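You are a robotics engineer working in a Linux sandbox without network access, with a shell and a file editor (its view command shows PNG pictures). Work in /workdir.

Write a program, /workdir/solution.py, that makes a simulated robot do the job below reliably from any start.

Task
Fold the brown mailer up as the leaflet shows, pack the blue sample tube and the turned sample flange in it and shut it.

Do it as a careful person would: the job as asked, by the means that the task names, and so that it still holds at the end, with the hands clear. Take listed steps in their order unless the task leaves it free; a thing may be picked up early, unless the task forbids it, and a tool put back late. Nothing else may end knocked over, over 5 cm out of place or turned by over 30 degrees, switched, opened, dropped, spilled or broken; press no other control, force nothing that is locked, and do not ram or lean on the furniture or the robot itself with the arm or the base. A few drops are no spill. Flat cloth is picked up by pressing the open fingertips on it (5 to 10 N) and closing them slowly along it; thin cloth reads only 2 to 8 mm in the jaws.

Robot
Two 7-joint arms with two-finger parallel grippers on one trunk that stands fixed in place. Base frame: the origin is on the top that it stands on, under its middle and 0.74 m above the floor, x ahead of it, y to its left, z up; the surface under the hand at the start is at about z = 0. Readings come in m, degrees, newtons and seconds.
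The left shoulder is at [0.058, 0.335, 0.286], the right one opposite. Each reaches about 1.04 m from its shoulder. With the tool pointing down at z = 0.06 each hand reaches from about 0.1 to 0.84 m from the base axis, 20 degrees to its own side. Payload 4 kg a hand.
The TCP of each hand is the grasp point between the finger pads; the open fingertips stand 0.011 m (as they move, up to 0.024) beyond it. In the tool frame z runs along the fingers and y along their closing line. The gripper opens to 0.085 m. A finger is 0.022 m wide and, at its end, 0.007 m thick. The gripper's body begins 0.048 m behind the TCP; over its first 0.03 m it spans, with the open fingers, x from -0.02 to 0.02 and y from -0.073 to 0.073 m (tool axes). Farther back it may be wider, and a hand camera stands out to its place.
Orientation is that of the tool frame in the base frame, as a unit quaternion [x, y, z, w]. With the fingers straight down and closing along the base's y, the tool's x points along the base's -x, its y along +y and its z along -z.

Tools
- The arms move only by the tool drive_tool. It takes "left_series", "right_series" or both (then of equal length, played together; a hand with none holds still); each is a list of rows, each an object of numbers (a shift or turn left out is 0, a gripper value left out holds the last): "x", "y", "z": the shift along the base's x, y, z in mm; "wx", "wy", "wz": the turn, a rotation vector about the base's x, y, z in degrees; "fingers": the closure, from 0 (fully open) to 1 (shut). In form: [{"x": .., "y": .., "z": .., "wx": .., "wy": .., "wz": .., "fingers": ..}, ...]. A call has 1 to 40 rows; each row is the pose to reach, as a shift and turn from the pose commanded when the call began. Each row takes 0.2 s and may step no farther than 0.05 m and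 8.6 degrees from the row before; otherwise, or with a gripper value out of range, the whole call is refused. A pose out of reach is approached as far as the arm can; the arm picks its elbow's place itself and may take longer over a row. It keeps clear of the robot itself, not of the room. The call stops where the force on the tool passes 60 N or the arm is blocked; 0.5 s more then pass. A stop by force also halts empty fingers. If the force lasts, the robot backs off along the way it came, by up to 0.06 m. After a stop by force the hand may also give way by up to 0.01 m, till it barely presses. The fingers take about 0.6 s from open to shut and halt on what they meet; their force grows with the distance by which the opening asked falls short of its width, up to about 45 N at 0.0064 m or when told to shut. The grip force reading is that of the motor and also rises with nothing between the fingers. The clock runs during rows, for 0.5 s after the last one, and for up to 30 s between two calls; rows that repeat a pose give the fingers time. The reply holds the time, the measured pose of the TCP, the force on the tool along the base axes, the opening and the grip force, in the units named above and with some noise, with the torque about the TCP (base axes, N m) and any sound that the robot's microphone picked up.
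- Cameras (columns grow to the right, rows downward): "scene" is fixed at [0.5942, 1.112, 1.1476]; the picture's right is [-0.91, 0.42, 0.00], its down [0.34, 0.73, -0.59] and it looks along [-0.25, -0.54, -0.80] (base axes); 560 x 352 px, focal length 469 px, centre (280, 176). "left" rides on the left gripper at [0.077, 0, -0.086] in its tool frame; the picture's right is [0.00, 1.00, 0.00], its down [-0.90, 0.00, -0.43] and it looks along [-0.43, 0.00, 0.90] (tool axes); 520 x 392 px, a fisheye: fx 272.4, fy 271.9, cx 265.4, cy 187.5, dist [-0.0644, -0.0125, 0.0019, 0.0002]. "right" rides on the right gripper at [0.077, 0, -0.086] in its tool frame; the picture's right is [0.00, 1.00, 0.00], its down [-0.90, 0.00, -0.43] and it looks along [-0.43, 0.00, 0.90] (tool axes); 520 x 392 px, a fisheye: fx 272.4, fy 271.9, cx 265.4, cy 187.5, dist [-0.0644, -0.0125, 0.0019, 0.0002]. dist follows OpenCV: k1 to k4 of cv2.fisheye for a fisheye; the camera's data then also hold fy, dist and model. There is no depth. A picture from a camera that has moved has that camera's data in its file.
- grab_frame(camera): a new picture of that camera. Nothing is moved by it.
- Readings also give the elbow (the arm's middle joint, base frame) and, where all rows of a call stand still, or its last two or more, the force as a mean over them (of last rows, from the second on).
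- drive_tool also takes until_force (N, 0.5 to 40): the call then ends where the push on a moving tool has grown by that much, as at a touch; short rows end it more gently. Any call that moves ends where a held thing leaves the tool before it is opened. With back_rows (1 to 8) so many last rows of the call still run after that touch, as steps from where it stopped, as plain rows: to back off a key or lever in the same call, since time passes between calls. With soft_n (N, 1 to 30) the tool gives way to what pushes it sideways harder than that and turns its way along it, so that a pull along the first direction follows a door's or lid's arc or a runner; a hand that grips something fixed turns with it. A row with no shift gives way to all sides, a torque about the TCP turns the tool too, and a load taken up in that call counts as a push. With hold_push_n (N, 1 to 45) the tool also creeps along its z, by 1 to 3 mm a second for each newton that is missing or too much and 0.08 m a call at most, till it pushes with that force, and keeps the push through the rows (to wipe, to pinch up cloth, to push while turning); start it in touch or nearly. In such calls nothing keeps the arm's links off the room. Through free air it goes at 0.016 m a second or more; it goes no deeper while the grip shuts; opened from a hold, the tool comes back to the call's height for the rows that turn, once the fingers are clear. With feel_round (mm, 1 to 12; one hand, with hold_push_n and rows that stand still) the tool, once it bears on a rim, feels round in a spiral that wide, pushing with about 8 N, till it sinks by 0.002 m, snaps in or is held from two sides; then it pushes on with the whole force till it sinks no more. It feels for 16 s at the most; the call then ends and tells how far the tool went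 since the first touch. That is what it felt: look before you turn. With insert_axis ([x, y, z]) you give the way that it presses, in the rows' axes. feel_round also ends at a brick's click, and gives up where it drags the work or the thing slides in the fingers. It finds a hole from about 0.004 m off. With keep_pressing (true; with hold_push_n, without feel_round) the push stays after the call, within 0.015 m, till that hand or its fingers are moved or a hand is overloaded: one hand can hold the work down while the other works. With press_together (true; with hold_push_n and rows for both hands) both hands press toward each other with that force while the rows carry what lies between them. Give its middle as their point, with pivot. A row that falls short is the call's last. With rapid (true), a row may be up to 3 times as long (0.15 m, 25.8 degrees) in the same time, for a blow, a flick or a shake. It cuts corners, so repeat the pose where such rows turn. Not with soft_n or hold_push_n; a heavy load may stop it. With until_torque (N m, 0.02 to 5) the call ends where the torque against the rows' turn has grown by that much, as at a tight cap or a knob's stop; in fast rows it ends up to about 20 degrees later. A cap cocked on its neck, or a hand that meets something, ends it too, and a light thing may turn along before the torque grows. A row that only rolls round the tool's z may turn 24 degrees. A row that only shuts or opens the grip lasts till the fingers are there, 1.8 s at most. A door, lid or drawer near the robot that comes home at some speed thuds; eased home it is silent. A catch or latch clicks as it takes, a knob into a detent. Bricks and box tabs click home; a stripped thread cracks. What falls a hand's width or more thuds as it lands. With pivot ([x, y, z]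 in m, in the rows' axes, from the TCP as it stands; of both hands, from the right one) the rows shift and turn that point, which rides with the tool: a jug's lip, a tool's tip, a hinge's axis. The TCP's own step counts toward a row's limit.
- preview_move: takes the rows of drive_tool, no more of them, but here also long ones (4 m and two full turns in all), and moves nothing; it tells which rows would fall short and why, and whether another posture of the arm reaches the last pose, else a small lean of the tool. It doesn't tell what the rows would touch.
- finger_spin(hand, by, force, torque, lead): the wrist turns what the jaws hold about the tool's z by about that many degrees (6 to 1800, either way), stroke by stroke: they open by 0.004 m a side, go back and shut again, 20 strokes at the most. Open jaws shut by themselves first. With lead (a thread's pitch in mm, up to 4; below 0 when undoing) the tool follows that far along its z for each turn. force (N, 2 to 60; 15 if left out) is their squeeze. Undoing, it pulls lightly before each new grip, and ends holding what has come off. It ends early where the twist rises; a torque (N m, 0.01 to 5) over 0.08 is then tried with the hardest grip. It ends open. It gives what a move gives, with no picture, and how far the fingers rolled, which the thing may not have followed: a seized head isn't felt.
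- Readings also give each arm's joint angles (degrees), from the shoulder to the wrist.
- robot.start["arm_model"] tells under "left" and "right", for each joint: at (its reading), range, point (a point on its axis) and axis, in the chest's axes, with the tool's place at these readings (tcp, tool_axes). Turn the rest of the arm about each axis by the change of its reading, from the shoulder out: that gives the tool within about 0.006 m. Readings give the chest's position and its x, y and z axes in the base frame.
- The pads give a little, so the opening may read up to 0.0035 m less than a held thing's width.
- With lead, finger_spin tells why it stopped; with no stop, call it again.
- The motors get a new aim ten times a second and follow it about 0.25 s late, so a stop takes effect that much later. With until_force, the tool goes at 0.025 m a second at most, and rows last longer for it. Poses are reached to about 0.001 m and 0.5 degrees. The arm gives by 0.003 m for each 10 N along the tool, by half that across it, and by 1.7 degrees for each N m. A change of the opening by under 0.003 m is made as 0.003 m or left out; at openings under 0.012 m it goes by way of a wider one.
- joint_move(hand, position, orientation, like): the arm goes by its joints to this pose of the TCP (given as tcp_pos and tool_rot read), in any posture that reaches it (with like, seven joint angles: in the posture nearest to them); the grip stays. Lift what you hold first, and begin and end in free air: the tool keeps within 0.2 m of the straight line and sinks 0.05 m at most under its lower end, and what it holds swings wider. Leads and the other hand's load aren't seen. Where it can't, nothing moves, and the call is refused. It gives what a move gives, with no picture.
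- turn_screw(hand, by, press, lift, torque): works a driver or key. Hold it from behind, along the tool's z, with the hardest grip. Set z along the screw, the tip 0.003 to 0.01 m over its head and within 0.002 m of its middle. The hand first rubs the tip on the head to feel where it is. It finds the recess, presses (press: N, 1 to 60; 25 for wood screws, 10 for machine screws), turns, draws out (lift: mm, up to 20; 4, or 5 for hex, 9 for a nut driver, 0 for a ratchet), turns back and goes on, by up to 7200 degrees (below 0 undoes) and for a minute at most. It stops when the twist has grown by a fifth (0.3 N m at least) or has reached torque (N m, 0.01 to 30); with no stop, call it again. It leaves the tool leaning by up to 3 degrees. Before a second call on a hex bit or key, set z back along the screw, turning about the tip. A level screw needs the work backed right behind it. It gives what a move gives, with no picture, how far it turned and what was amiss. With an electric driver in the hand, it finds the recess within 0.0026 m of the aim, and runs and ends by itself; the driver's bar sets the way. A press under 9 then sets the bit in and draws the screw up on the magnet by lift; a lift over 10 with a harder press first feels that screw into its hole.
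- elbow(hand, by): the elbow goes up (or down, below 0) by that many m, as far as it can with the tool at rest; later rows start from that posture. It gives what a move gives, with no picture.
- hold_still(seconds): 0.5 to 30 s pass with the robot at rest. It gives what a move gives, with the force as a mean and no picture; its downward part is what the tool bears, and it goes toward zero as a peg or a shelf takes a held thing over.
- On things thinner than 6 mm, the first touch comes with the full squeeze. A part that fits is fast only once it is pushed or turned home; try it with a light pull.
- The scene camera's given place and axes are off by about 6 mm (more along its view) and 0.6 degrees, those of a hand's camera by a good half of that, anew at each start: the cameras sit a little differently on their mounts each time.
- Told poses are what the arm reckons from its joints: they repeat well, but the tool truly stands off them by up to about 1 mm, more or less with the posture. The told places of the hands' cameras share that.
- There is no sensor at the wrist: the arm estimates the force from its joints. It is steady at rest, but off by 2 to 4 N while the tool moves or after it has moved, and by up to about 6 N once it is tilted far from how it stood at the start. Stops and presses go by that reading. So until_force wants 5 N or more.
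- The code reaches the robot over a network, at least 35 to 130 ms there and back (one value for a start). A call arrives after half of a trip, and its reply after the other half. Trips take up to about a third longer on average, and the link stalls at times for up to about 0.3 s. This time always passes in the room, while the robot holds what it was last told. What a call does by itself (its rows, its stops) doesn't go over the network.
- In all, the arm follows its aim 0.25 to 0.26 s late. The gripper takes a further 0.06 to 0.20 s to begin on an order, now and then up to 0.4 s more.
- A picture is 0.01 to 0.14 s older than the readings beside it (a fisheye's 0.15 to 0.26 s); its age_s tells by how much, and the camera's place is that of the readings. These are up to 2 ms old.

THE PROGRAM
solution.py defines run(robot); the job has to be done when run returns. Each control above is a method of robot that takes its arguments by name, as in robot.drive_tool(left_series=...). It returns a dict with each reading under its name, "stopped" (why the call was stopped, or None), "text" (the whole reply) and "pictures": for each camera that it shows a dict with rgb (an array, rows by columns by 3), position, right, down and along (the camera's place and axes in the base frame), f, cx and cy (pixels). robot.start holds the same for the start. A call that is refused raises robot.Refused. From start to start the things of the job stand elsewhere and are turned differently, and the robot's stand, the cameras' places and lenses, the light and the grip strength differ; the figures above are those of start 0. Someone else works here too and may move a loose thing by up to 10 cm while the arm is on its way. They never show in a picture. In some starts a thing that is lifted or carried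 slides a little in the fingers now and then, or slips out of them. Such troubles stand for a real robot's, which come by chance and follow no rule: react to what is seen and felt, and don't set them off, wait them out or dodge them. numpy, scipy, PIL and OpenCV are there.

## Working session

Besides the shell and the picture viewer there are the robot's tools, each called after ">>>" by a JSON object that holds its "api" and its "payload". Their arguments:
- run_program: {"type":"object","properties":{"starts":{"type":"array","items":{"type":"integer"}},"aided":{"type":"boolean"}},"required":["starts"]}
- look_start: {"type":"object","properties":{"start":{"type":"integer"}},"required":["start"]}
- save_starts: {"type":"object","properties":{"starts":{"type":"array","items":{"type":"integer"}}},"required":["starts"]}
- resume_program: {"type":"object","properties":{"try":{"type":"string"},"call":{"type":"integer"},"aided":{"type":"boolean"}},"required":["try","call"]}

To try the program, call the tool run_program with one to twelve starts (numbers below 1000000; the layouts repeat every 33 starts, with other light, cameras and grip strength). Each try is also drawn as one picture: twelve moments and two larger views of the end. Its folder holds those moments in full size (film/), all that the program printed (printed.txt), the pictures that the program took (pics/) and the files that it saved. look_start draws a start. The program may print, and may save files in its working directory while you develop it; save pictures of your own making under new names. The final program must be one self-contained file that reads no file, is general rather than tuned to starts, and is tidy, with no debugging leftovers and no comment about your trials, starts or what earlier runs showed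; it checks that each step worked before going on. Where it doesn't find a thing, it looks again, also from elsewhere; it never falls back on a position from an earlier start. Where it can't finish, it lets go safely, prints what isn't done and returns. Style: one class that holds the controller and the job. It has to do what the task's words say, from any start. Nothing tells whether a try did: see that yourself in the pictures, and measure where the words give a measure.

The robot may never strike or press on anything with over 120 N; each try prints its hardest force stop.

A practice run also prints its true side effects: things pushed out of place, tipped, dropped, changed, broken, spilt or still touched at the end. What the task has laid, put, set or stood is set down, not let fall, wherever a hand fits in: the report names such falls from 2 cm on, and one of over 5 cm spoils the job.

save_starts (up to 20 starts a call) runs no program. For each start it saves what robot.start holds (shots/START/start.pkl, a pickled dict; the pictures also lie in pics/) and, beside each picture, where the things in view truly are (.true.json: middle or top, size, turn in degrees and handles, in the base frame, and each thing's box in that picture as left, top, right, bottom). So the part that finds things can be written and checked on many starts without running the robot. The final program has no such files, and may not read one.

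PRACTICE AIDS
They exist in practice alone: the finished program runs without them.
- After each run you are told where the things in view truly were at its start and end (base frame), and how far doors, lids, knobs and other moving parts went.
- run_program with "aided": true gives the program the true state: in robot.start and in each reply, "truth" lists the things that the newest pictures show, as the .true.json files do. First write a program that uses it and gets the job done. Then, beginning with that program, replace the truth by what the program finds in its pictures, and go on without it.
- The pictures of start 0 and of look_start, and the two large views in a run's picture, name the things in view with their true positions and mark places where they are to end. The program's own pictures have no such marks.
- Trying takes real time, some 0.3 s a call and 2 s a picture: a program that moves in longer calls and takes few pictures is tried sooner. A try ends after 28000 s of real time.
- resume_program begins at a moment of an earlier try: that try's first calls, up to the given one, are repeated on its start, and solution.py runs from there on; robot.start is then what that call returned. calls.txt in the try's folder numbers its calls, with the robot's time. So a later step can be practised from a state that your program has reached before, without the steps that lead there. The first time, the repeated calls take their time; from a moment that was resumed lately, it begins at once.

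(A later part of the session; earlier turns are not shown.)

```bash
cd /workdir; cat > lg.sh <<'E'
#!/bin/bash
# lg.sh folder from to
awk -v a=$2 -v b=$3 '/^[0-9]/{n=$1} n>=a && n<=b' $1/log.txt | sed -E 's/^    \[([^]]*)\].*/ [\1]/' | cut -c1-150 | sed 's/drive_tool//; s/_series//g; s/stop=None//' | paste -sd' ' | sed -E 's/ ([0-9]+) +(elbow |joint_move |hold_still )?t([0-9]+\.)/\n\1 \2t\3/g' | tr -s ' ' | tr -d "'()" | cut -c1-${4:-200}
E
chmod +x lg.sh; grep -v '^[0-9]* t[0-9]*       k' runs/065_start13/steps.txt | cut -c1-200 | grep -A12 'TUCK FLAP' | head -16; ./lg.sh runs/065_start13 797 816; grep -m1 -A3 refind runs/065_start13/steps.txt | head -4
```

```text
738 t1276 TUCK FLAP left [ 0.267  0.008 -0.523] slack 0.030 k 0,158,243 hold 65,-60,34 88,2,-47 -47,3,-88
769 t1332   at 2,1,1 lid=-36 tuck=57 | err 0,0,0  sh0.93 v146-149
769 t1332 transfer tube left 0,0,-100 [0.271 0.606 0.   ] [ 0.293 -0.007  3.238]
792 t1374   refind tube [ 0.296 -0.007  3.251] err -2,-1,0
798 t1380   at 0,0,0  | err -1,-1,0  sh0.97 v152-154
798 t1380 transfer flange left -77,0,-64 [ 0.002 -0.095  5.404] [ 0.175 -0.141  0.   ]
808 t1410 TROUBLE the left hand does not get where it is sent None
816 t1422   at -1,28,-2 w-=73 | err -2,-1,0  sh0.97 v156-158
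816 t1422 transfer flange left -77,0,-64 [ 0.002 -0.095  5.404] [ 0.175 -0.141  0.   ]
838 t1464   refind flange [ 0.176 -0.141  0.   ] err 0,0,0
843 t1470   at 6,-7,4  | err -1,-1,0  sh0.92 v161-163
843 t1470 transfer flange left 0,0,-100 [ 0.176 -0.141  0.   ] [ 0.262  0.041 -2.049]
897 t1583 TROUBLE the flange is not to be found None
799 t1392.7 [right, 16] r tip 332,-585,319 z0,0,-100 F-1,0,-2 op85.1 ff0 q-11,19,65,90,-17,82,-67 [0.269 0.007 0.002 -29.0 t0]
800 elbow t1395.5 [] [0.269 0.007 0.002 -29.0 t0]
801 t1399.3 [left, 16] l tip -184,-211,93 z-72,26,-65 F2,0,1 op74.3 ff0 q84,60,9,68,-29,99,-17 [0.269 0.007 0.002 -29.0 t0]
802 t1404.0 [left, 1] l tip -192,-215,89 z-71,28,-64 F3,0,1 op74.3 ff0 q56,97,-104,65,52,112,-84 [0.269 0.007 0.002 -29.0 t0]
804 t1405.6 [left, 5] l tip -191,-218,104 z-72,28,-64 F3,0,0 op74.3 ff0 q56,92,-97,64,45,109,-80 [0.269 0.007 0.002 -29.0 t0]
805 elbow t1406.5 [] [0.269 0.007 0.002 -29.0 t0]
806 t1407.9 [left, 2] l tip -188,-221,85 z-72,26,-64 F2,-1,0 op74.3 ff0 q58,101,-112,65,58,116,-87 [0.269 0.007 0.003 -30.0 t2]
807 t1408.7 [left, 1] l tip -188,-221,86 z-72,26,-64 F2,-1,0 op74.3 ff0 q58,101,-112,65,58,116,-87 [0.269 0.007 0.003 -30.0 t1]
808 t1409.5 [left, 1] l tip -188,-221,86 z-72,26,-64 F2,-1,0 op74.3 ff0 q58,101,-112,65,58,116,-87 [0.269 0.007 0.003 -30.0 t1]
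809 t1410.5 [left, 5] l tip -177,-224,95 z-72,27,-64 F2,0,0 op74.3 ff0 q58,100,-112,62,58,118,-85 [0.269 0.007 0.002 -30.0 t0]
810 t1413.6 [left, 12] l tip 17,32,168 z-49,-29,-82 F1,-1,0 op85.1 ff0 q-3,72,-89,86,38,95,-120 [0.281 0.032 0.002 -31.0 t0]
811 elbow t1416.7 [] [0.281 0.032 0.002 -31.0 t0]
812 t1417.7 [left, 2] l tip 60,17,206 z-49,-29,-82 F1,-1,-2 op85.1 ff0 q24,43,-19,73,-9,92,-75 [0.281 0.032 0.002 -31.0 t0]
814 t1421.7 [left, 16] l tip -93,160,335 z30,-49,-82 F0,-2,0 op85.1 ff0 q-9,-9,7,118,-33,83,-131 [0.281 0.032 0.002 -31.0 t0]
30 t58   refind tube [0.281 0.427 1.331] err 0,2,0
33 t64   refind flange [ 0.002 -0.095 -0.007] err -1,0,0
33 t64 transfer tube left -21,0,-98 [0.281 0.427 1.331] [0.27  0.608 0.   ]
52 t121   refind tube [0.271 0.606 0.   ] err 4,-2,0
```

```bash
cd /workdir; sed -n '/INNER WALL-/,/ at /p' runs/065_start10/steps.txt | head -40 | sed -E 's/^[0-9]+ t[0-9]+ +//' | cut -c1-130; ./lg.sh runs/065_start10 582 588 170; echo; sed -n '/INNER WALL-/,/ at /p' runs/065_start31/steps.txt | head -40 | sed -E 's/^[0-9]+ t[0-9]+ +//' | cut -c1-130
```

```text
INNER WALL- right [0.345 0.337 1.567] slack 0.028 k -242,-2,122 hold 102,38,31 0,-100,-4 0,4,-100
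k1[102,38,31] 102,37,32 op40/0 F -2,1,1 H2 [0.343
k2[102,32,14] 101,28,20 op3/17 F -2,3,17 H2 [0.340 0.338 89.0 b=92 fe+=85 be-=88 be+=89
k3[102,33,17] 101,29,20 op3/17 F -3,0,9 H2 b=91 be-=87
k1[-237,-2,28] -237,-10,28 op0/18 F 2,-1,2 H8 o-=44
k2[-183,-2,30] -185,-9,29 op0/18 F 2,-1,0 H8 0.339 be-=88 o-=45
k3[-165,-2,53] -167,-8,54 op0/18 F 0,0,0 H8 [0.341 be+=90 o-=54 i-=20
k4[-143,-2,69] -146,-6,69 op0/18 F 2,0,-1 H8 90.0 o-=64 t-=4 i-=22
k5[-119,-2,76] -122,-4,77 op0/18 F -1,-1,0 H8 [0.342 0.340 b=92 fe-=87 be-=89 o-=79 t-=5
k6[-112,-2,73] -115,-5,73 op0/18 F -1,0,1 H8 fe-=89 o-=86 t-=4
k7[-104,-2,71] -108,-5,72 op0/18 F -3,-1,1 H8 fe-=90 be-=90 be+=91 o-=90 t-=8 i-=24
k8[-92,-2,70] -103,-3,72 op0/18 F -8,-2,3 H7 [0.343 0.344 92.0 fe-=92 be-=97 be+=93 o-=91 t-=22 i-=30
k9[-90,-2,62] -98,-3,69 op0/18 F -4,-3,9 H7 fe-=93 be-=100 t-=58 i-=26
k10[-92,-2,58] -98,-3,68 op0/18 F -3,-3,13 H7 t-=61 i-=25
k11[-96,-2,74] -102,0,74 op0/18 F -1,-1,0 H5 0.343 fe-=89 be-=90 be+=92 o-=87 t-=41 i-=21 o+=0
k12[-128,-2,91] -134,2,91 op0/17 F 1,-1,1 H5 fe-=86 be-=88 o-=55 t-=37 i-=20
k13[-183,-2,97] -189,4,98 op0/18 F 1,-1,0 H5 o-=51 t-=36
k14[-198,-2,124] -205,4,124 op53/0 F 0,0,-1 H5 
k15[-194,-2,72] -200,4,72 op53/0 F 2,0,0 H5 
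k16[-138,-2,72] -145,2,72 op56/0 F 1,-1,-1 H5 be-=89 o-=63 t-=40
k17[-112,-2,68] -117,1,68 op56/0 F 2,-1,2 H4 fe-=87 o-=78 t-=48 i-=25
k18[-93,-2,60] -99,1,61 op56/0 F 1,-1,1 H5 [0.344 fe-=90 be-=90 o-=90 t-=52 i-=27
k19[-84,-2,52] -90,0,54 op53/1 F -1,0,3 H6 t-=62 i-=34
k20[-86,-2,44] -91,0,47 op47/1 F 1,-1,2 H5 b=91 t-=69 i-=47
k21[-88,-2,35] -92,0,37 op41/0 F 1,-1,2 H5 0.342 i-=68
k22[-90,-2,23] -95,1,24 op35/0 F 2,1,0 H5 i-=87
k23[-93,-2,16] -98,0,16 op29/1 F 3,-2,2 H5 [0.343 t-=70 i-=98
k24[-96,-2,18] -100,-1,17 op19/1 F 3,0,-2 H6 0.341 91.0 t-=69 i-=106
k25[-100,-2,22] -100,0,21 op10/6 F 6,-1,-1 H5 [0.342 0.339 0.003 t1] be+=91 i-=111 o+=1
k26[-100,-2,3] -100,-3,9 op10/6 F 2,1,7 H4 [0.343 0.002 t0]
k27[-100,-2,12] -102,-6,12 op80/0 F 1,-2,0 H5 [0.341 90.0 fe-=89 be-=89 be+=90 o-=87 t-=55 i-=90
k28[-100,-2,90] -97,-20,90 op80/0 F 0,-2,-1 H5 [0.333 0.335 86.0 b=92 fe-=86 be-=88 be+=86 o-=52 t-=39 i-=63 t+=0
k29[-100,-2,85] -97,-20,85 op0/18 F 1,-2,-1 H5 o-=42 t-=40 i-=65
k30[-100,-2,70] -97,-20,70 op0/18 F 1,-1,0 H5 be-=87 o-=34 t-=45 i-=77
k31[-100,-2,54] -95,-20,61 op0/18 F -2,0,9 H4 fe-=88 o-=29 t-=46 i-=80
k32[-100,-2,70] -97,-20,70 op0/17 F 0,-1,-1 H5 fe-=85 o-=32 t-=44 i-=72
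k33[-100,-2,120] -97,-20,121 op0/18 F 1,-1,-3 H5 be-=88 t-=39 i-=63
at -2,13,-4 b=81 o-=40 t-=39 i-=63 | err -1,-1,0 t-=64/39 i-=134/63 sh0.90 v119-122
INNER WALL- right [0.426 0.258 1.39 ] slack 0.027 k -198,-2,124 hold 102,33,27 0,-100,0 0,0,-100
k1[102,33,27] 103,33,28 op41/0 F -2,1,1 H-1 [0.426 0.258 80.0 f=87 b=79 be-=83 be+=82 o-=41 o+=0
582 t975.5 [left, 6] l tip 102,35,96 z0,4,-100 F-1,0,1 op40.3 ff0 q-14,15,11,132,-4,35,28 [0.343 0.337 0.002 90.0 t0]
584 t978.9 [left, 2] l tip 102,37,31 z0,4,-100 F-2,1,1 op40.0 ff0 q-17,26,8,136,-8,20,31 [0.343 0.337 0.002 90.0 t0]
585 t979.6 [left, 1] l tip 102,37,32 z0,4,-100 F-2,1,1 op40.3 ff0 q-17,26,8,136,-8,20,31 [0.343 0.337 0.002 90.0 t0]
586 t982.0 [left, 4] l tip 100,37,31 z0,4,-100 F-1,0,0 op2.8 ff17 q-17,26,8,136,-7,20,31 [0.342 0.338 0.002 89.0 t0]
587 t984.4 [left, 9] l tip 101,28,20 z-1,43,-90 F-2,3,17 op2.8 ff17 q-5,41,16,114,-3,50,21 [0.340 0.338 0.002 89.0 t0]
588 t985.6 [left, 3] l tip 101,29,20 z-1,31,-95 F-3,0,9 op2.8 ff17 q-7,37,15,121,-4,41,24 [0.340 0.338 0.002 89.0 t0]

INNER WALL- left [ 0.354  0.287 -2.1  ] slack 0.029 k -242,-2,122 hold 102,38,31 0,-99,16 0,-16,-99
k1[102,38,31] 103,35,31 op40/0 F 1,-1,0 H3 [0.356 0.286 fe+=82 o-=44 o+=0
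k2[102,30,13] 101,28,21 op3/35 F 3,1,15 H3 [0.358 0.285 -121.0 b=92 fe-=84 be-=88 be+=89
k3[102,32,17] 100,29,24 op3/35 F 3,-1,12 H3 b=87 be-=84 be+=90
k1[-237,-2,28] -236,-9,28 op0/29 F -2,-3,2 H12 
k2[-183,-2,30] -182,-8,31 op0/29 F -2,-1,3 H12 o-=46
k3[-165,-2,53] -164,-8,54 op0/30 F -3,-3,3 H12 fe-=85 be-=85 o-=54
k4[-143,-2,69] -143,-7,70 op0/30 F -2,-2,3 H12 [0.357 fe-=86 be-=86 o-=65 t-=12 i-=14
k5[-119,-2,76] -118,-4,77 op0/30 F -2,0,3 H12 [0.356 -120.0 fe-=88 be-=88 be+=91 o-=81
k6[-112,-2,73] -112,-3,73 op0/29 F -2,0,2 H12 fe-=89 be-=89 o-=88
k7[-104,-2,71] -105,-5,72 op0/30 F -5,-2,4 H12 [0.357 fe-=90 be-=90 o-=90 t-=21 i-=18
k8[-92,-2,70] -96,-1,72 op0/30 F -7,0,7 H13 [0.355 0.284 -119.0 fe-=92 be-=94 be+=92 t-=46 i-=19
k9[-90,-2,62] -93,-1,66 op0/30 F -2,0,13 H12 fe-=91 be-=92 t-=82 i-=16
k10[-92,-2,58] -93,-1,64 op0/30 F 1,-1,17 H12 fe-=90 be-=90 t-=98 i-=13
k11[-96,-2,74] -97,-1,74 op0/30 F -1,-1,2 H12 fe-=88 be-=88 o-=79 t-=68
k12[-128,-2,91] -128,-1,91 op0/30 F 1,0,2 H12 fe-=85 be-=85 o-=51 t-=57 i-=12
k13[-183,-2,97] -184,0,97 op0/29 F 0,0,2 H12 b=88
k14[-198,-2,124] -200,0,124 op52/0 F -1,-2,3 H12 f=86
k15[-194,-2,72] -194,0,72 op52/0 F 0,-1,4 H12 
k16[-138,-2,72] -140,-2,72 op56/0 F -2,0,3 H12 be-=86 o-=58 t-=60
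k17[-111,-2,68] -112,-2,68 op56/0 F -1,-1,3 H12 fe-=87 be-=88 o-=73 t-=67 i-=13
k18[-93,-2,60] -93,-2,60 op59/0 F 0,-1,3 H12 0.285 fe-=88 o-=80 t-=74 i-=15
k19[-84,-2,52] -84,-2,52 op54/0 F -1,-2,3 H12 be-=89 o-=82 t-=85 i-=17
k20[-85,-2,44] -85,-1,45 op48/1 F -2,-1,4 H12 fe-=89 o-=84 t-=83 i-=33
k21[-88,-2,35] -87,-2,35 op40/1 F 1,-1,4 H12 o-=87 t-=87 i-=47
k22[-90,-2,23] -90,-2,23 op36/1 F 0,0,2 H12 fe-=90 be+=91 o-=89 t-=98 i-=51
k23[-93,-2,16] -92,-4,16 op28/1 F 1,-1,3 H12 [0.356 -120.0 i-=62
k24[-96,-2,18] -94,-4,18 op23/12 F 2,-1,1 H11 0.286 fe-=89 t-=89 i-=75
k25[-100,-2,22] -99,-4,22 op10/17 F -3,-1,1 H10 [0.357 0.003 t1] fe-=90 be-=90 be+=90 o-=90 t-=72 i-=109 o+=1
!! heard: click, click
k26[-100,-2,3] -100,-3,11 op10/18 F -2,-4,21 H10 0.002 t0] f=87 t-=81 i-=99
k27[-100,-2,12] -97,-4,12 op81/0 F -1,0,1 H10 f=88 i-=98
k28[-100,-2,90] -98,-5,90 op81/0 F -1,-1,3 H10 
k29[-100,-2,85] -98,-4,85 op0/29 F 0,-1,1 H10 
k30[-100,-2,70] -99,-3,71 op0/30 F 0,-1,2 H10 
k31[-100,-2,54] -99,-3,65 op0/30 F 4,-6,30 H10 t-=92 i-=87
k32[-100,-2,70] -98,-4,70 op0/29 F 0,-3,2 H10 
k33[-100,-2,120] -99,-4,121 op0/29 F 0,0,2 H10 
at -2,5,-2 b=88 fe-=90 be-=90 o-=90 t-=92 i-=87 | err 0,0,0  sh0.90 v93-96
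```

```bash
cd /workdir; for s in 10 31; do sed -n '/FRONT WALL/,/HANDLE/p' runs/065_start$s/steps.txt | grep -E 'FRONT|k[2-8]\[|TROUB|  at' | head -19 | sed -E 's/^([0-9]+) t[0-9]+ +/\1 /' | cut -c1-125; echo; done; grep -h -A3 'FRONT WALL' runs/065_start{1,13,17,23,28}/steps.txt | grep -E 'FRONT|k2\[' | sed -E 's/^([0-9]+) t[0-9]+ +/\1 /' | cut -c1-125;  ./lg.sh runs/065_start10 82 89 150
```

```text
79 FRONT WALL left [ 0.329  0.424 -2.771] slack 0.011 k -30,-142,30 hold 25,15,3 45,77,-46 -22,-40,-89
94 k2[-30,-122,-1] -27,-133,0 op0/13 F -2,-13,0 H18 [0.331 0.423 -161.0 o+=1 t+=-0
96 k3[-30,-122,10] -26,-133,10 op0/12 F -2,-10,-2 H17 0.420 -162.0 f=9
97 k4[-30,-119,21] -25,-130,20 op0/12 F -3,-12,-2 H17 f=18
98 k5[-30,-115,30] -24,-125,31 op0/12 F -1,-10,-1 H17 [0.332 f=28
99 k6[-30,-110,38] -22,-113,38 op0/18 F 1,1,-1 H17 f=7
100 k7[-30,-105,43] -23,-109,43 op0/18 F 1,1,-2 H17 
101 k8[-30,-71,46] -24,-75,46 op0/17 F 0,1,1 H17 
118 at 0,3,-3 f=7 | err -1,0,0  sh0.99 v28-31
118 FRONT WALL left [ 0.332  0.419 -2.82 ] slack 0.012 k -30,-142,30 hold 25,15,3 45,77,-46 -22,-40,-89
130 k2[-30,-122,-1] -27,-133,1 op0/12 F -4,-10,1 H18 [0.334 0.417 -164.0 f=8 o+=1 i+=-0
135 TROUBLE the left hand does not find the edge of the card None
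149 at 3,3,-6  | err -1,0,0  sh1.00 v34-37
149 FRONT WALL left [ 0.337  0.396 -2.932] slack 0.017 k -30,-142,30 hold 0,35,3 0,97,-26 0,-26,-97
162 k2[-30,-123,-1] -30,-133,0 op0/12 F -1,-13,1 H20 [0.338 0.394 -169.0
167 TROUBLE the left hand does not find the edge of the card None
182 at 2,1,-2  | err -1,1,0  sh0.99 v40-43
197 at 2,-1,0  | err 0,0,0  sh1.00 v45-47
197 FRONT WALL left [ 0.327  0.414 -2.912] slack 0.013 k -30,-142,30 hold 0,35,3 0,97,-26 0,-26,-97

69 FRONT WALL left [ 0.299  0.401 -3.166] slack 0.020 k -30,-142,30 hold 0,35,3 0,97,-26 0,-26,-97
83 k2[-30,-122,-1] -30,-133,0 op0/30 F 0,-17,3 H22 [0.301 0.402 178.0
84 k3[-30,-122,10] -30,-131,11 op0/30 F -1,-16,-1 H22 f=10
85 k4[-30,-119,21] -30,-128,22 op0/30 F -1,-16,1 H22 f=20
86 k5[-30,-115,30] -30,-123,32 op0/30 F -1,-13,3 H22 f=31
87 k6[-30,-110,37] -30,-116,40 op0/30 F 2,-14,6 H22 f=41
88 k7[-30,-105,43] -28,-104,43 op0/32 F 2,-2,2 H22 f=17 t-=0
89 k8[-30,-71,46] -28,-71,46 op0/32 F 2,0,3 H22 
107 at -1,0,-1 f=17 | err 0,1,0  sh1.00 v27-30
107 FRONT WALL left [ 0.3    0.4   -3.178] slack 0.020 k -30,-142,30 hold 0,35,3 0,97,-26 0,-26,-97
118 k2[-30,-122,0] -28,-129,3 op0/30 F 1,-16,6 H21 [0.302 0.403 177.0 f=20 t+=-0
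119 k3[-30,-122,10] -28,-125,13 op0/30 F -1,-13,4 H21 f=30
120 k4[-30,-119,21] -28,-119,21 op0/30 F -1,-6,1 H21 f=40
121 k5[-30,-115,30] -26,-114,29 op0/30 F 0,-5,-1 H22 0.003 t1] f=44
122 k6[-30,-110,38] -26,-108,38 op0/29 F 2,-4,0 H22 0.005 t3] f=47 b=3
123 k7[-30,-105,43] -26,-104,43 op0/30 F 2,-5,0 H22 0.006 t4] f=49 b=4 o-=1 o+=1
124 k8[-30,-71,46] -27,-69,47 op0/30 F 1,-5,2 H21 0.002 t0] f=91
141 at -1,-1,-1 f=89 fe-=-25 fe+=-25 | err 1,1,0  sh0.98 v33-36

121 FRONT WALL right [ 0.334  0.139 -1.371] slack 0.021 k 30,-142,30 hold 0,15,3 0,97,-26 0,-26,-97
135 k2[30,-123,-1] 28,-133,0 op0/28 F 0,-17,3 H34 
123 FRONT WALL left [0.203 0.142 0.703] slack 0.007 k 30,-142,30 hold 0,35,3 0,100,0 0,0,-100
137 k2[30,-122,-1] 30,-133,1 op0/32 F -1,-18,-1 H27 
88 FRONT WALL left [ 0.206 -0.016  0.789] slack 0.021 k 30,-142,30 hold 0,15,3 0,97,-26 0,-26,-97
100 k2[30,-122,-1] 30,-133,2 op0/29 F -1,-16,0 H35 -0.016 f=2
177 FRONT WALL left [0.194 0.14  0.973] slack 0.009 k 30,-142,30 hold 0,35,3 0,100,0 0,0,-100
189 k2[30,-123,-1] 28,-134,1 op0/11 F 1,-15,-1 H29 
77 FRONT WALL right [ 0.336  0.366 -0.724] slack 0.021 k 30,-142,30 hold 0,15,3 0,97,-26 0,-26,-97
91 k2[30,-123,-1] 28,-133,0 op0/30 F 4,-21,10 H35 
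82 elbow t167.3 [] [0.328 0.425 0.002 -159.0 t0]
84 t168.5 [right, 2] r tip 24,17,16 z-22,-40,-89 F0,-1,1 op44.0 ff0 q76,61,17,65,-39,33,-141 [0.328 0.425 0.002 -159.0 t0]
85 t169.9 [right, 4] r tip 23,15,7 z-23,-40,-89 F2,1,10 op44.8 ff1 q76,62,17,65,-40,32,-140 [0.328 0.425 0.002 -159.0 t0]
86 t170.8 [right, 2] r tip 23,16,7 z-23,-41,-88 F3,6,18 op46.5 ff4 q76,62,17,64,-40,32,-140 [0.328 0.428 0.002 -159.0 t0]
87 t171.6 [right, 1] r tip 23,15,7 z-23,-41,-88 F4,8,21 op47.3 ff5 q76,62,17,64,-40,31,-141 [0.328 0.428 0.002 -159.0 t0]
88 t172.4 [right, 1] r tip 23,14,7 z-24,-41,-88 F0,6,20 op46.5 ff4 q76,62,17,65,-40,30,-140 [0.328 0.428 0.002 -159.0 t0]
89 t175.4 [left, 12] l tip -110,-37,124 z16,0,-99 F1,0,1 op0.0 ff18 q-16,30,14,100,-7,61,4 r tip 23,14,7 z-24,-41,-88 F1,6,19 op46.5 ff4 q76,62,17,65,
```

```bash
cd /workdir; ./lg.sh runs/065_start10 154 167 200 | sed -E 's/ z[-0-9,]+ / /g; s/ q[-0-9,]+//g'; ./lg.sh runs/065_start10 130 135 200 | sed -E 's/ z[-0-9,]+ / /g; s/ q[-0-9,]+//g'; sed -n '/197 t.* FRONT WALL/,/  at/p' runs/065_start10/steps.txt | head -9| sed -E 's/^([0-9]+) t[0-9]+ +/\1 /' | cut -c1-125
```

```text
154 t270.3 [right, 2] r tip -2,34,5 F2,7,17 op45.9 ff4 [0.336 0.398 0.002 -168.0 t0]
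155 t271.1 [right, 1] r tip -1,34,5 F2,8,21 op46.5 ff5 [0.337 0.398 0.002 -168.0 t0]
156 t273.9 [left, 11] l tip -44,-122,53 F2,1,-1 op0.0 ff18 r tip -1,34,5 F2,8,20 op46.5 ff6 [0.337 0.398 0.002 -168.0 t0]
157 elbow t275.2 [] r tip -1,34,5 F2,7,20 op46.5 ff5 [0.337 0.398 0.002 -168.0 t0]
158 t278.0 [left, 11] l tip -30,-141,30 F2,-1,1 op0.0 ff18 r tip -1,33,5 F1,7,20 op46.5 ff5 [0.337 0.398 0.002 -168.0 t0]
159 elbow t279.4 [] r tip -1,33,5 F1,7,20 op46.5 ff5 [0.337 0.398 0.002 -168.0 t0]
161 t281.0 [left, 4] l tip -29,-140,0 F1,2,6 op0.0 ff18 r tip -1,33,5 F1,7,20 op46.5 ff5 [0.337 0.398 0.002 -168.0 t0]
162 t282.8 [left, 6] l tip -30,-133,0 F-1,-13,1 op0.0 ff12 r tip -2,29,5 F1,7,20 op46.8 ff5 [0.338 0.394 0.002 -169.0 t0]
163 t283.5 [left, 1] l tip -30,-132,1 F0,-15,0 op0.0 ff12 r tip -2,28,5 F1,6,20 op47.6 ff6 [0.338 0.392 0.002 -169.0 t0]
164 t285.1 [left, 1] l tip -28,-132,0 F-4,-11,1 op0.0 ff12 r tip -3,22,4 F0,5,20 op47.3 ff6 [0.339 0.387 0.002 -170.0 t0]
165 t286.1 [left, 2] l tip -28,-133,0 F-2,-12,1 op0.0 ff12 r tip -3,19,4 F-1,4,20 op47.6 ff6 [0.340 0.383 0.002 -170.0 t0]
166 t286.9 [left, 1] l tip -29,-132,0 F-1,-15,0 op0.0 ff12 r tip -4,15,3 F-3,3,18 op48.4 ff6 [0.340 0.380 0.002 -170.0 t0]
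167 t287.7 [left, 1] l tip -29,-132,0 F-2,-10,1 op0.0 ff12 r tip -4,13,3 F-1,4,17 op48.7 ff6 [0.340 0.377 0.002 -170.0 t0]
130 t237.8 [left, 6] l tip -27,-133,1 F-3,-10,1 op0.0 ff12 r tip 23,8,6 F0,4,18 op48.4 ff6 [0.334 0.417 0.002 -164.0 t0]
131 t238.8 [left, 2] l tip -24,-133,1 F-2,-10,0 op0.0 ff12 r tip 23,4,5 F0,4,17 op49.3 ff6 [0.335 0.413 0.002 -165.0 t0]
132 t239.8 [left, 2] l tip -26,-132,1 F-1,-12,1 op0.0 ff12 r tip 23,1,5 F1,4,17 op50.1 ff6 [0.335 0.410 0.002 -165.0 t0]
133 t240.5 [left, 1] l tip -25,-132,1 F-3,-11,1 op0.0 ff12 r tip 22,-2,4 F0,4,15 op50.7 ff6 [0.335 0.406 0.002 -166.0 t0]
134 t242.1 [left, 1] l tip -22,-133,1 F-3,-9,2 op0.0 ff12 r tip 23,-6,3 F0,2,15 op49.3 ff6 [0.336 0.402 0.002 -167.0 t0]
135 t243.4 [left, 1] l tip -21,-132,1 F0,-8,0 op0.0 ff12 r tip 23,-11,1 F0,3,13 op51.2 ff5 [0.336 0.397 0.002 -168.0 t0]
197 FRONT WALL left [ 0.327  0.414 -2.912] slack 0.013 k -30,-142,30 hold 0,35,3 0,97,-26 0,-26,-97
207 k1[-30,-142,-2] -29,-140,0 op0/18 F 1,2,3 H22 [0.327 0.416 -167.0 i-=-0
208 k2[-30,-122,-1] -29,-133,1 op0/12 F -1,-14,1 H22 [0.328 0.414 -168.0 f=9
209 k3[-30,-122,10] -29,-131,12 op0/12 F -2,-10,1 H22 f=19
210 k4[-30,-119,21] -29,-126,23 op0/12 F -1,-10,1 H22 f=29
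211 k5[-30,-115,30] -29,-120,31 op0/12 F -1,-4,0 H22 f=39
212 k6[-30,-110,38] -28,-113,38 op0/12 F 2,-2,-2 H22 t1] f=47
213 k7[-30,-105,43] -27,-108,43 op0/12 F -2,-3,-1 H22 0.003 t2] f=50
214 k8[-30,-71,46] -27,-73,47 op0/12 F 0,-3,-3 H22 0.002 t0] f=88
```

```bash
cd /workdir; grep -l hold_push_n -r --include=*.py . | head; ls runs/065_start10 | grep -v view | head -20; grep -rl "hold_push" runs/*/calls.txt 2>/dev/null | head -3; sed -n 80,84p runs/065_start10/calls.txt; sed -n 580,583p runs/065_start10/calls.txt; cat sim.py | head -50
```

```text
calls.txt
film
film.png
log.txt
pics
printed.txt
solution.py
steps.txt
80 161.4 s drive_tool
81 165.8 s drive_tool
82 167.3 s elbow
83 167.4 s grab_frame
84 168.5 s drive_tool
580 971.5 s grab_frame
581 971.6 s grab_frame
582 975.5 s drive_tool
583 975.6 s grab_frame
"""offline crash test of solution.py with drawn pictures: python sim.py START [failrate]"""
import sys,os,json,pickle,time,importlib.util,resource
from fake import *
SH={'front wall':'front','back wall':'back','lid':'lid','tuck flap':'tuck','left front ear':'front ear-','right front ear':'front ear+','left back ear':'back ear-','right back ear':'back ear+','left outer wall':'outer-','left wall top':'top-','left inner wall':'inner-','right outer wall':'outer+','right wall top':'top+','right inner wall':'inner+','left lid wing':'wing-','right lid wing':'wing+'}
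NM={'tube':'blue sample tube','flange':'turned sample flange'}
class World(Fake):
    def __init__(s,i):
        super().__init__(i); th=truth(i); P=lambda n:np.array([*th[n]['centre'][:2],np.radians(th[n]['yaw'])])
        s.table=np.array(json.load(open('tables.json'))[str(i)]); s.pose=P('brown mailer'); s.leaflet=P('leaflet'); s.shape=dict.fromkeys(FOLDED,0.)
        s.items={k:P(n) for k,n in NM.items() if n in th}; s.items.setdefault('flange',np.array([0.009,0.189,0])); s.held=None
        s.rng=np.random.default_rng(i); s.pics=dict(s.start['pictures']); s.eye={}
        for h in HANDS:
            p,R=s.cmd[h]; c,A=told_place(s.pics[h]); s.eye[h]=((c-p)@R,R.T@A)
        s.start={**s.start,'pictures':{c:s.draw(c) for c in s.pics},'truth':s.truth()}
    def truth(s):
        T=lambda n,p:{'name':n,'centre':[p[0],p[1],0.002],'yaw':round(float(np.degrees(p[2])),1)}
        return [T('brown mailer',s.pose),T('leaflet',s.leaflet)]+[T(NM[k],p) for k,p in s.items.items()]+[{'name':'brown mailer '+k,'now':s.shape[v]} for k,v in SH.items()]
    def reply(s):
        r=super().reply(); r['truth']=s.truth(); r['text']=''
        for h in HANDS: r[h+'_opening']=max(s.gap[h],ITEM_WIDTHS[s.held[1]]-1 if s.held and s.held[0]==h else 3)/1000
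        for h in HANDS:
            p,R=s.cmd[h]; t=local(s.pose,p+R[:,2]*tip_reach(s.gap[h])/1000)
            if s.shape['outer+']>80 and 0.09<abs(t[0])<0.12 and abs(t[1])<0.05 and s.gap[h]>45: r[h+'_wrist_force']=[0,0,3000*max(0,0.065+0.011*abs(R[2,0])-t[2])]; r[h+'_tcp_pos']=p+max(0,0.06+0.011*abs(R[2,0])-t[2])*UP
        return r
    def drive_tool(s,**kw):
        super().drive_tool(**kw)
        for h in HANDS:
            p,R=s.cmd[h]; tip=p+R[:,2]*0.02
            for k,q in s.items.items():
                if not s.held and s.gap[h]<ITEM_WIDTHS[k]-3 and np.linalg.norm(tip-[q[0],q[1],0.01])<0.022: s.held=(h,k,(np.array([q[0],q[1],0.01])-p)@R,spin(q[2])[:,0]@R)
            if s.held and s.held[0]==h:
                k=s.held[1]; c=p+R@s.held[2]; d=R@s.held[3]; s.items[k]=np.array([c[0],c[1],np.arctan2(d[1],d[0])])
                if s.gap[h]>ITEM_WIDTHS[k]+2: s.held=None
        return s.reply()
    def draw(s,c):
        pic=dict(s.pics[c])
        if c!='scene':
            p,R=s.cmd[c]; A=R@s.eye[c][1]; pic.update(position=p+R@s.eye[c][0],right=A[:,0],down=A[:,1],along=A[:,2])
        v={**pic,'axes':told_place(pic)[1],'position':np.array(pic['position'])}; d=rays(v,1)@v['axes'].T
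        hit=v['position']+d*(v['position'][2]/np.maximum(-d[...,2],1e-3))[...,None]
        on=(np.abs(local(s.table,hit)[...,:2])<[0.4,0.7]).all(-1); im=np.where(on[...,None],np.uint8([58,60,62]),np.uint8([170,155,130])).copy()
        def poly(P,col,hull=False):
            q=np.round(np.clip(project(v,P),-3000,3000)*16).astype(np.int32); cv2.fillPoly(im,[cv2.convexHull(q) if hull else q],col,cv2.LINE_AA,4)
        a,u,_=box_rim(0.21,0.1485,0,0.02).T; poly(placed(s.leaflet,np.column_stack([a,0.453*(u+0.1485)-0.0965,0.891*(u+0.1485)])),(200,198,190))
        rims=MailerJob.rims(s.pose,s.shape); things=[]
        for n,r in zip(PANELS,np.split(rims,RIM_ENDS[:-1],axis=1)):
            k=0.75+0.25*abs(panel_frames(s.shape)[n][0][2,2]); far=9 if r[...,2].max()<0.01 else np.linalg.norm(r.mean((0,1))-v['position'])
            things+=[(far,f,(165*k,122*k,75*k),False) for f in (r[0],r[1],r.mean(0))]
        for k,q in s.items.items():
            far=np.linalg.norm(q*[1,1,0]-v['position'])
```

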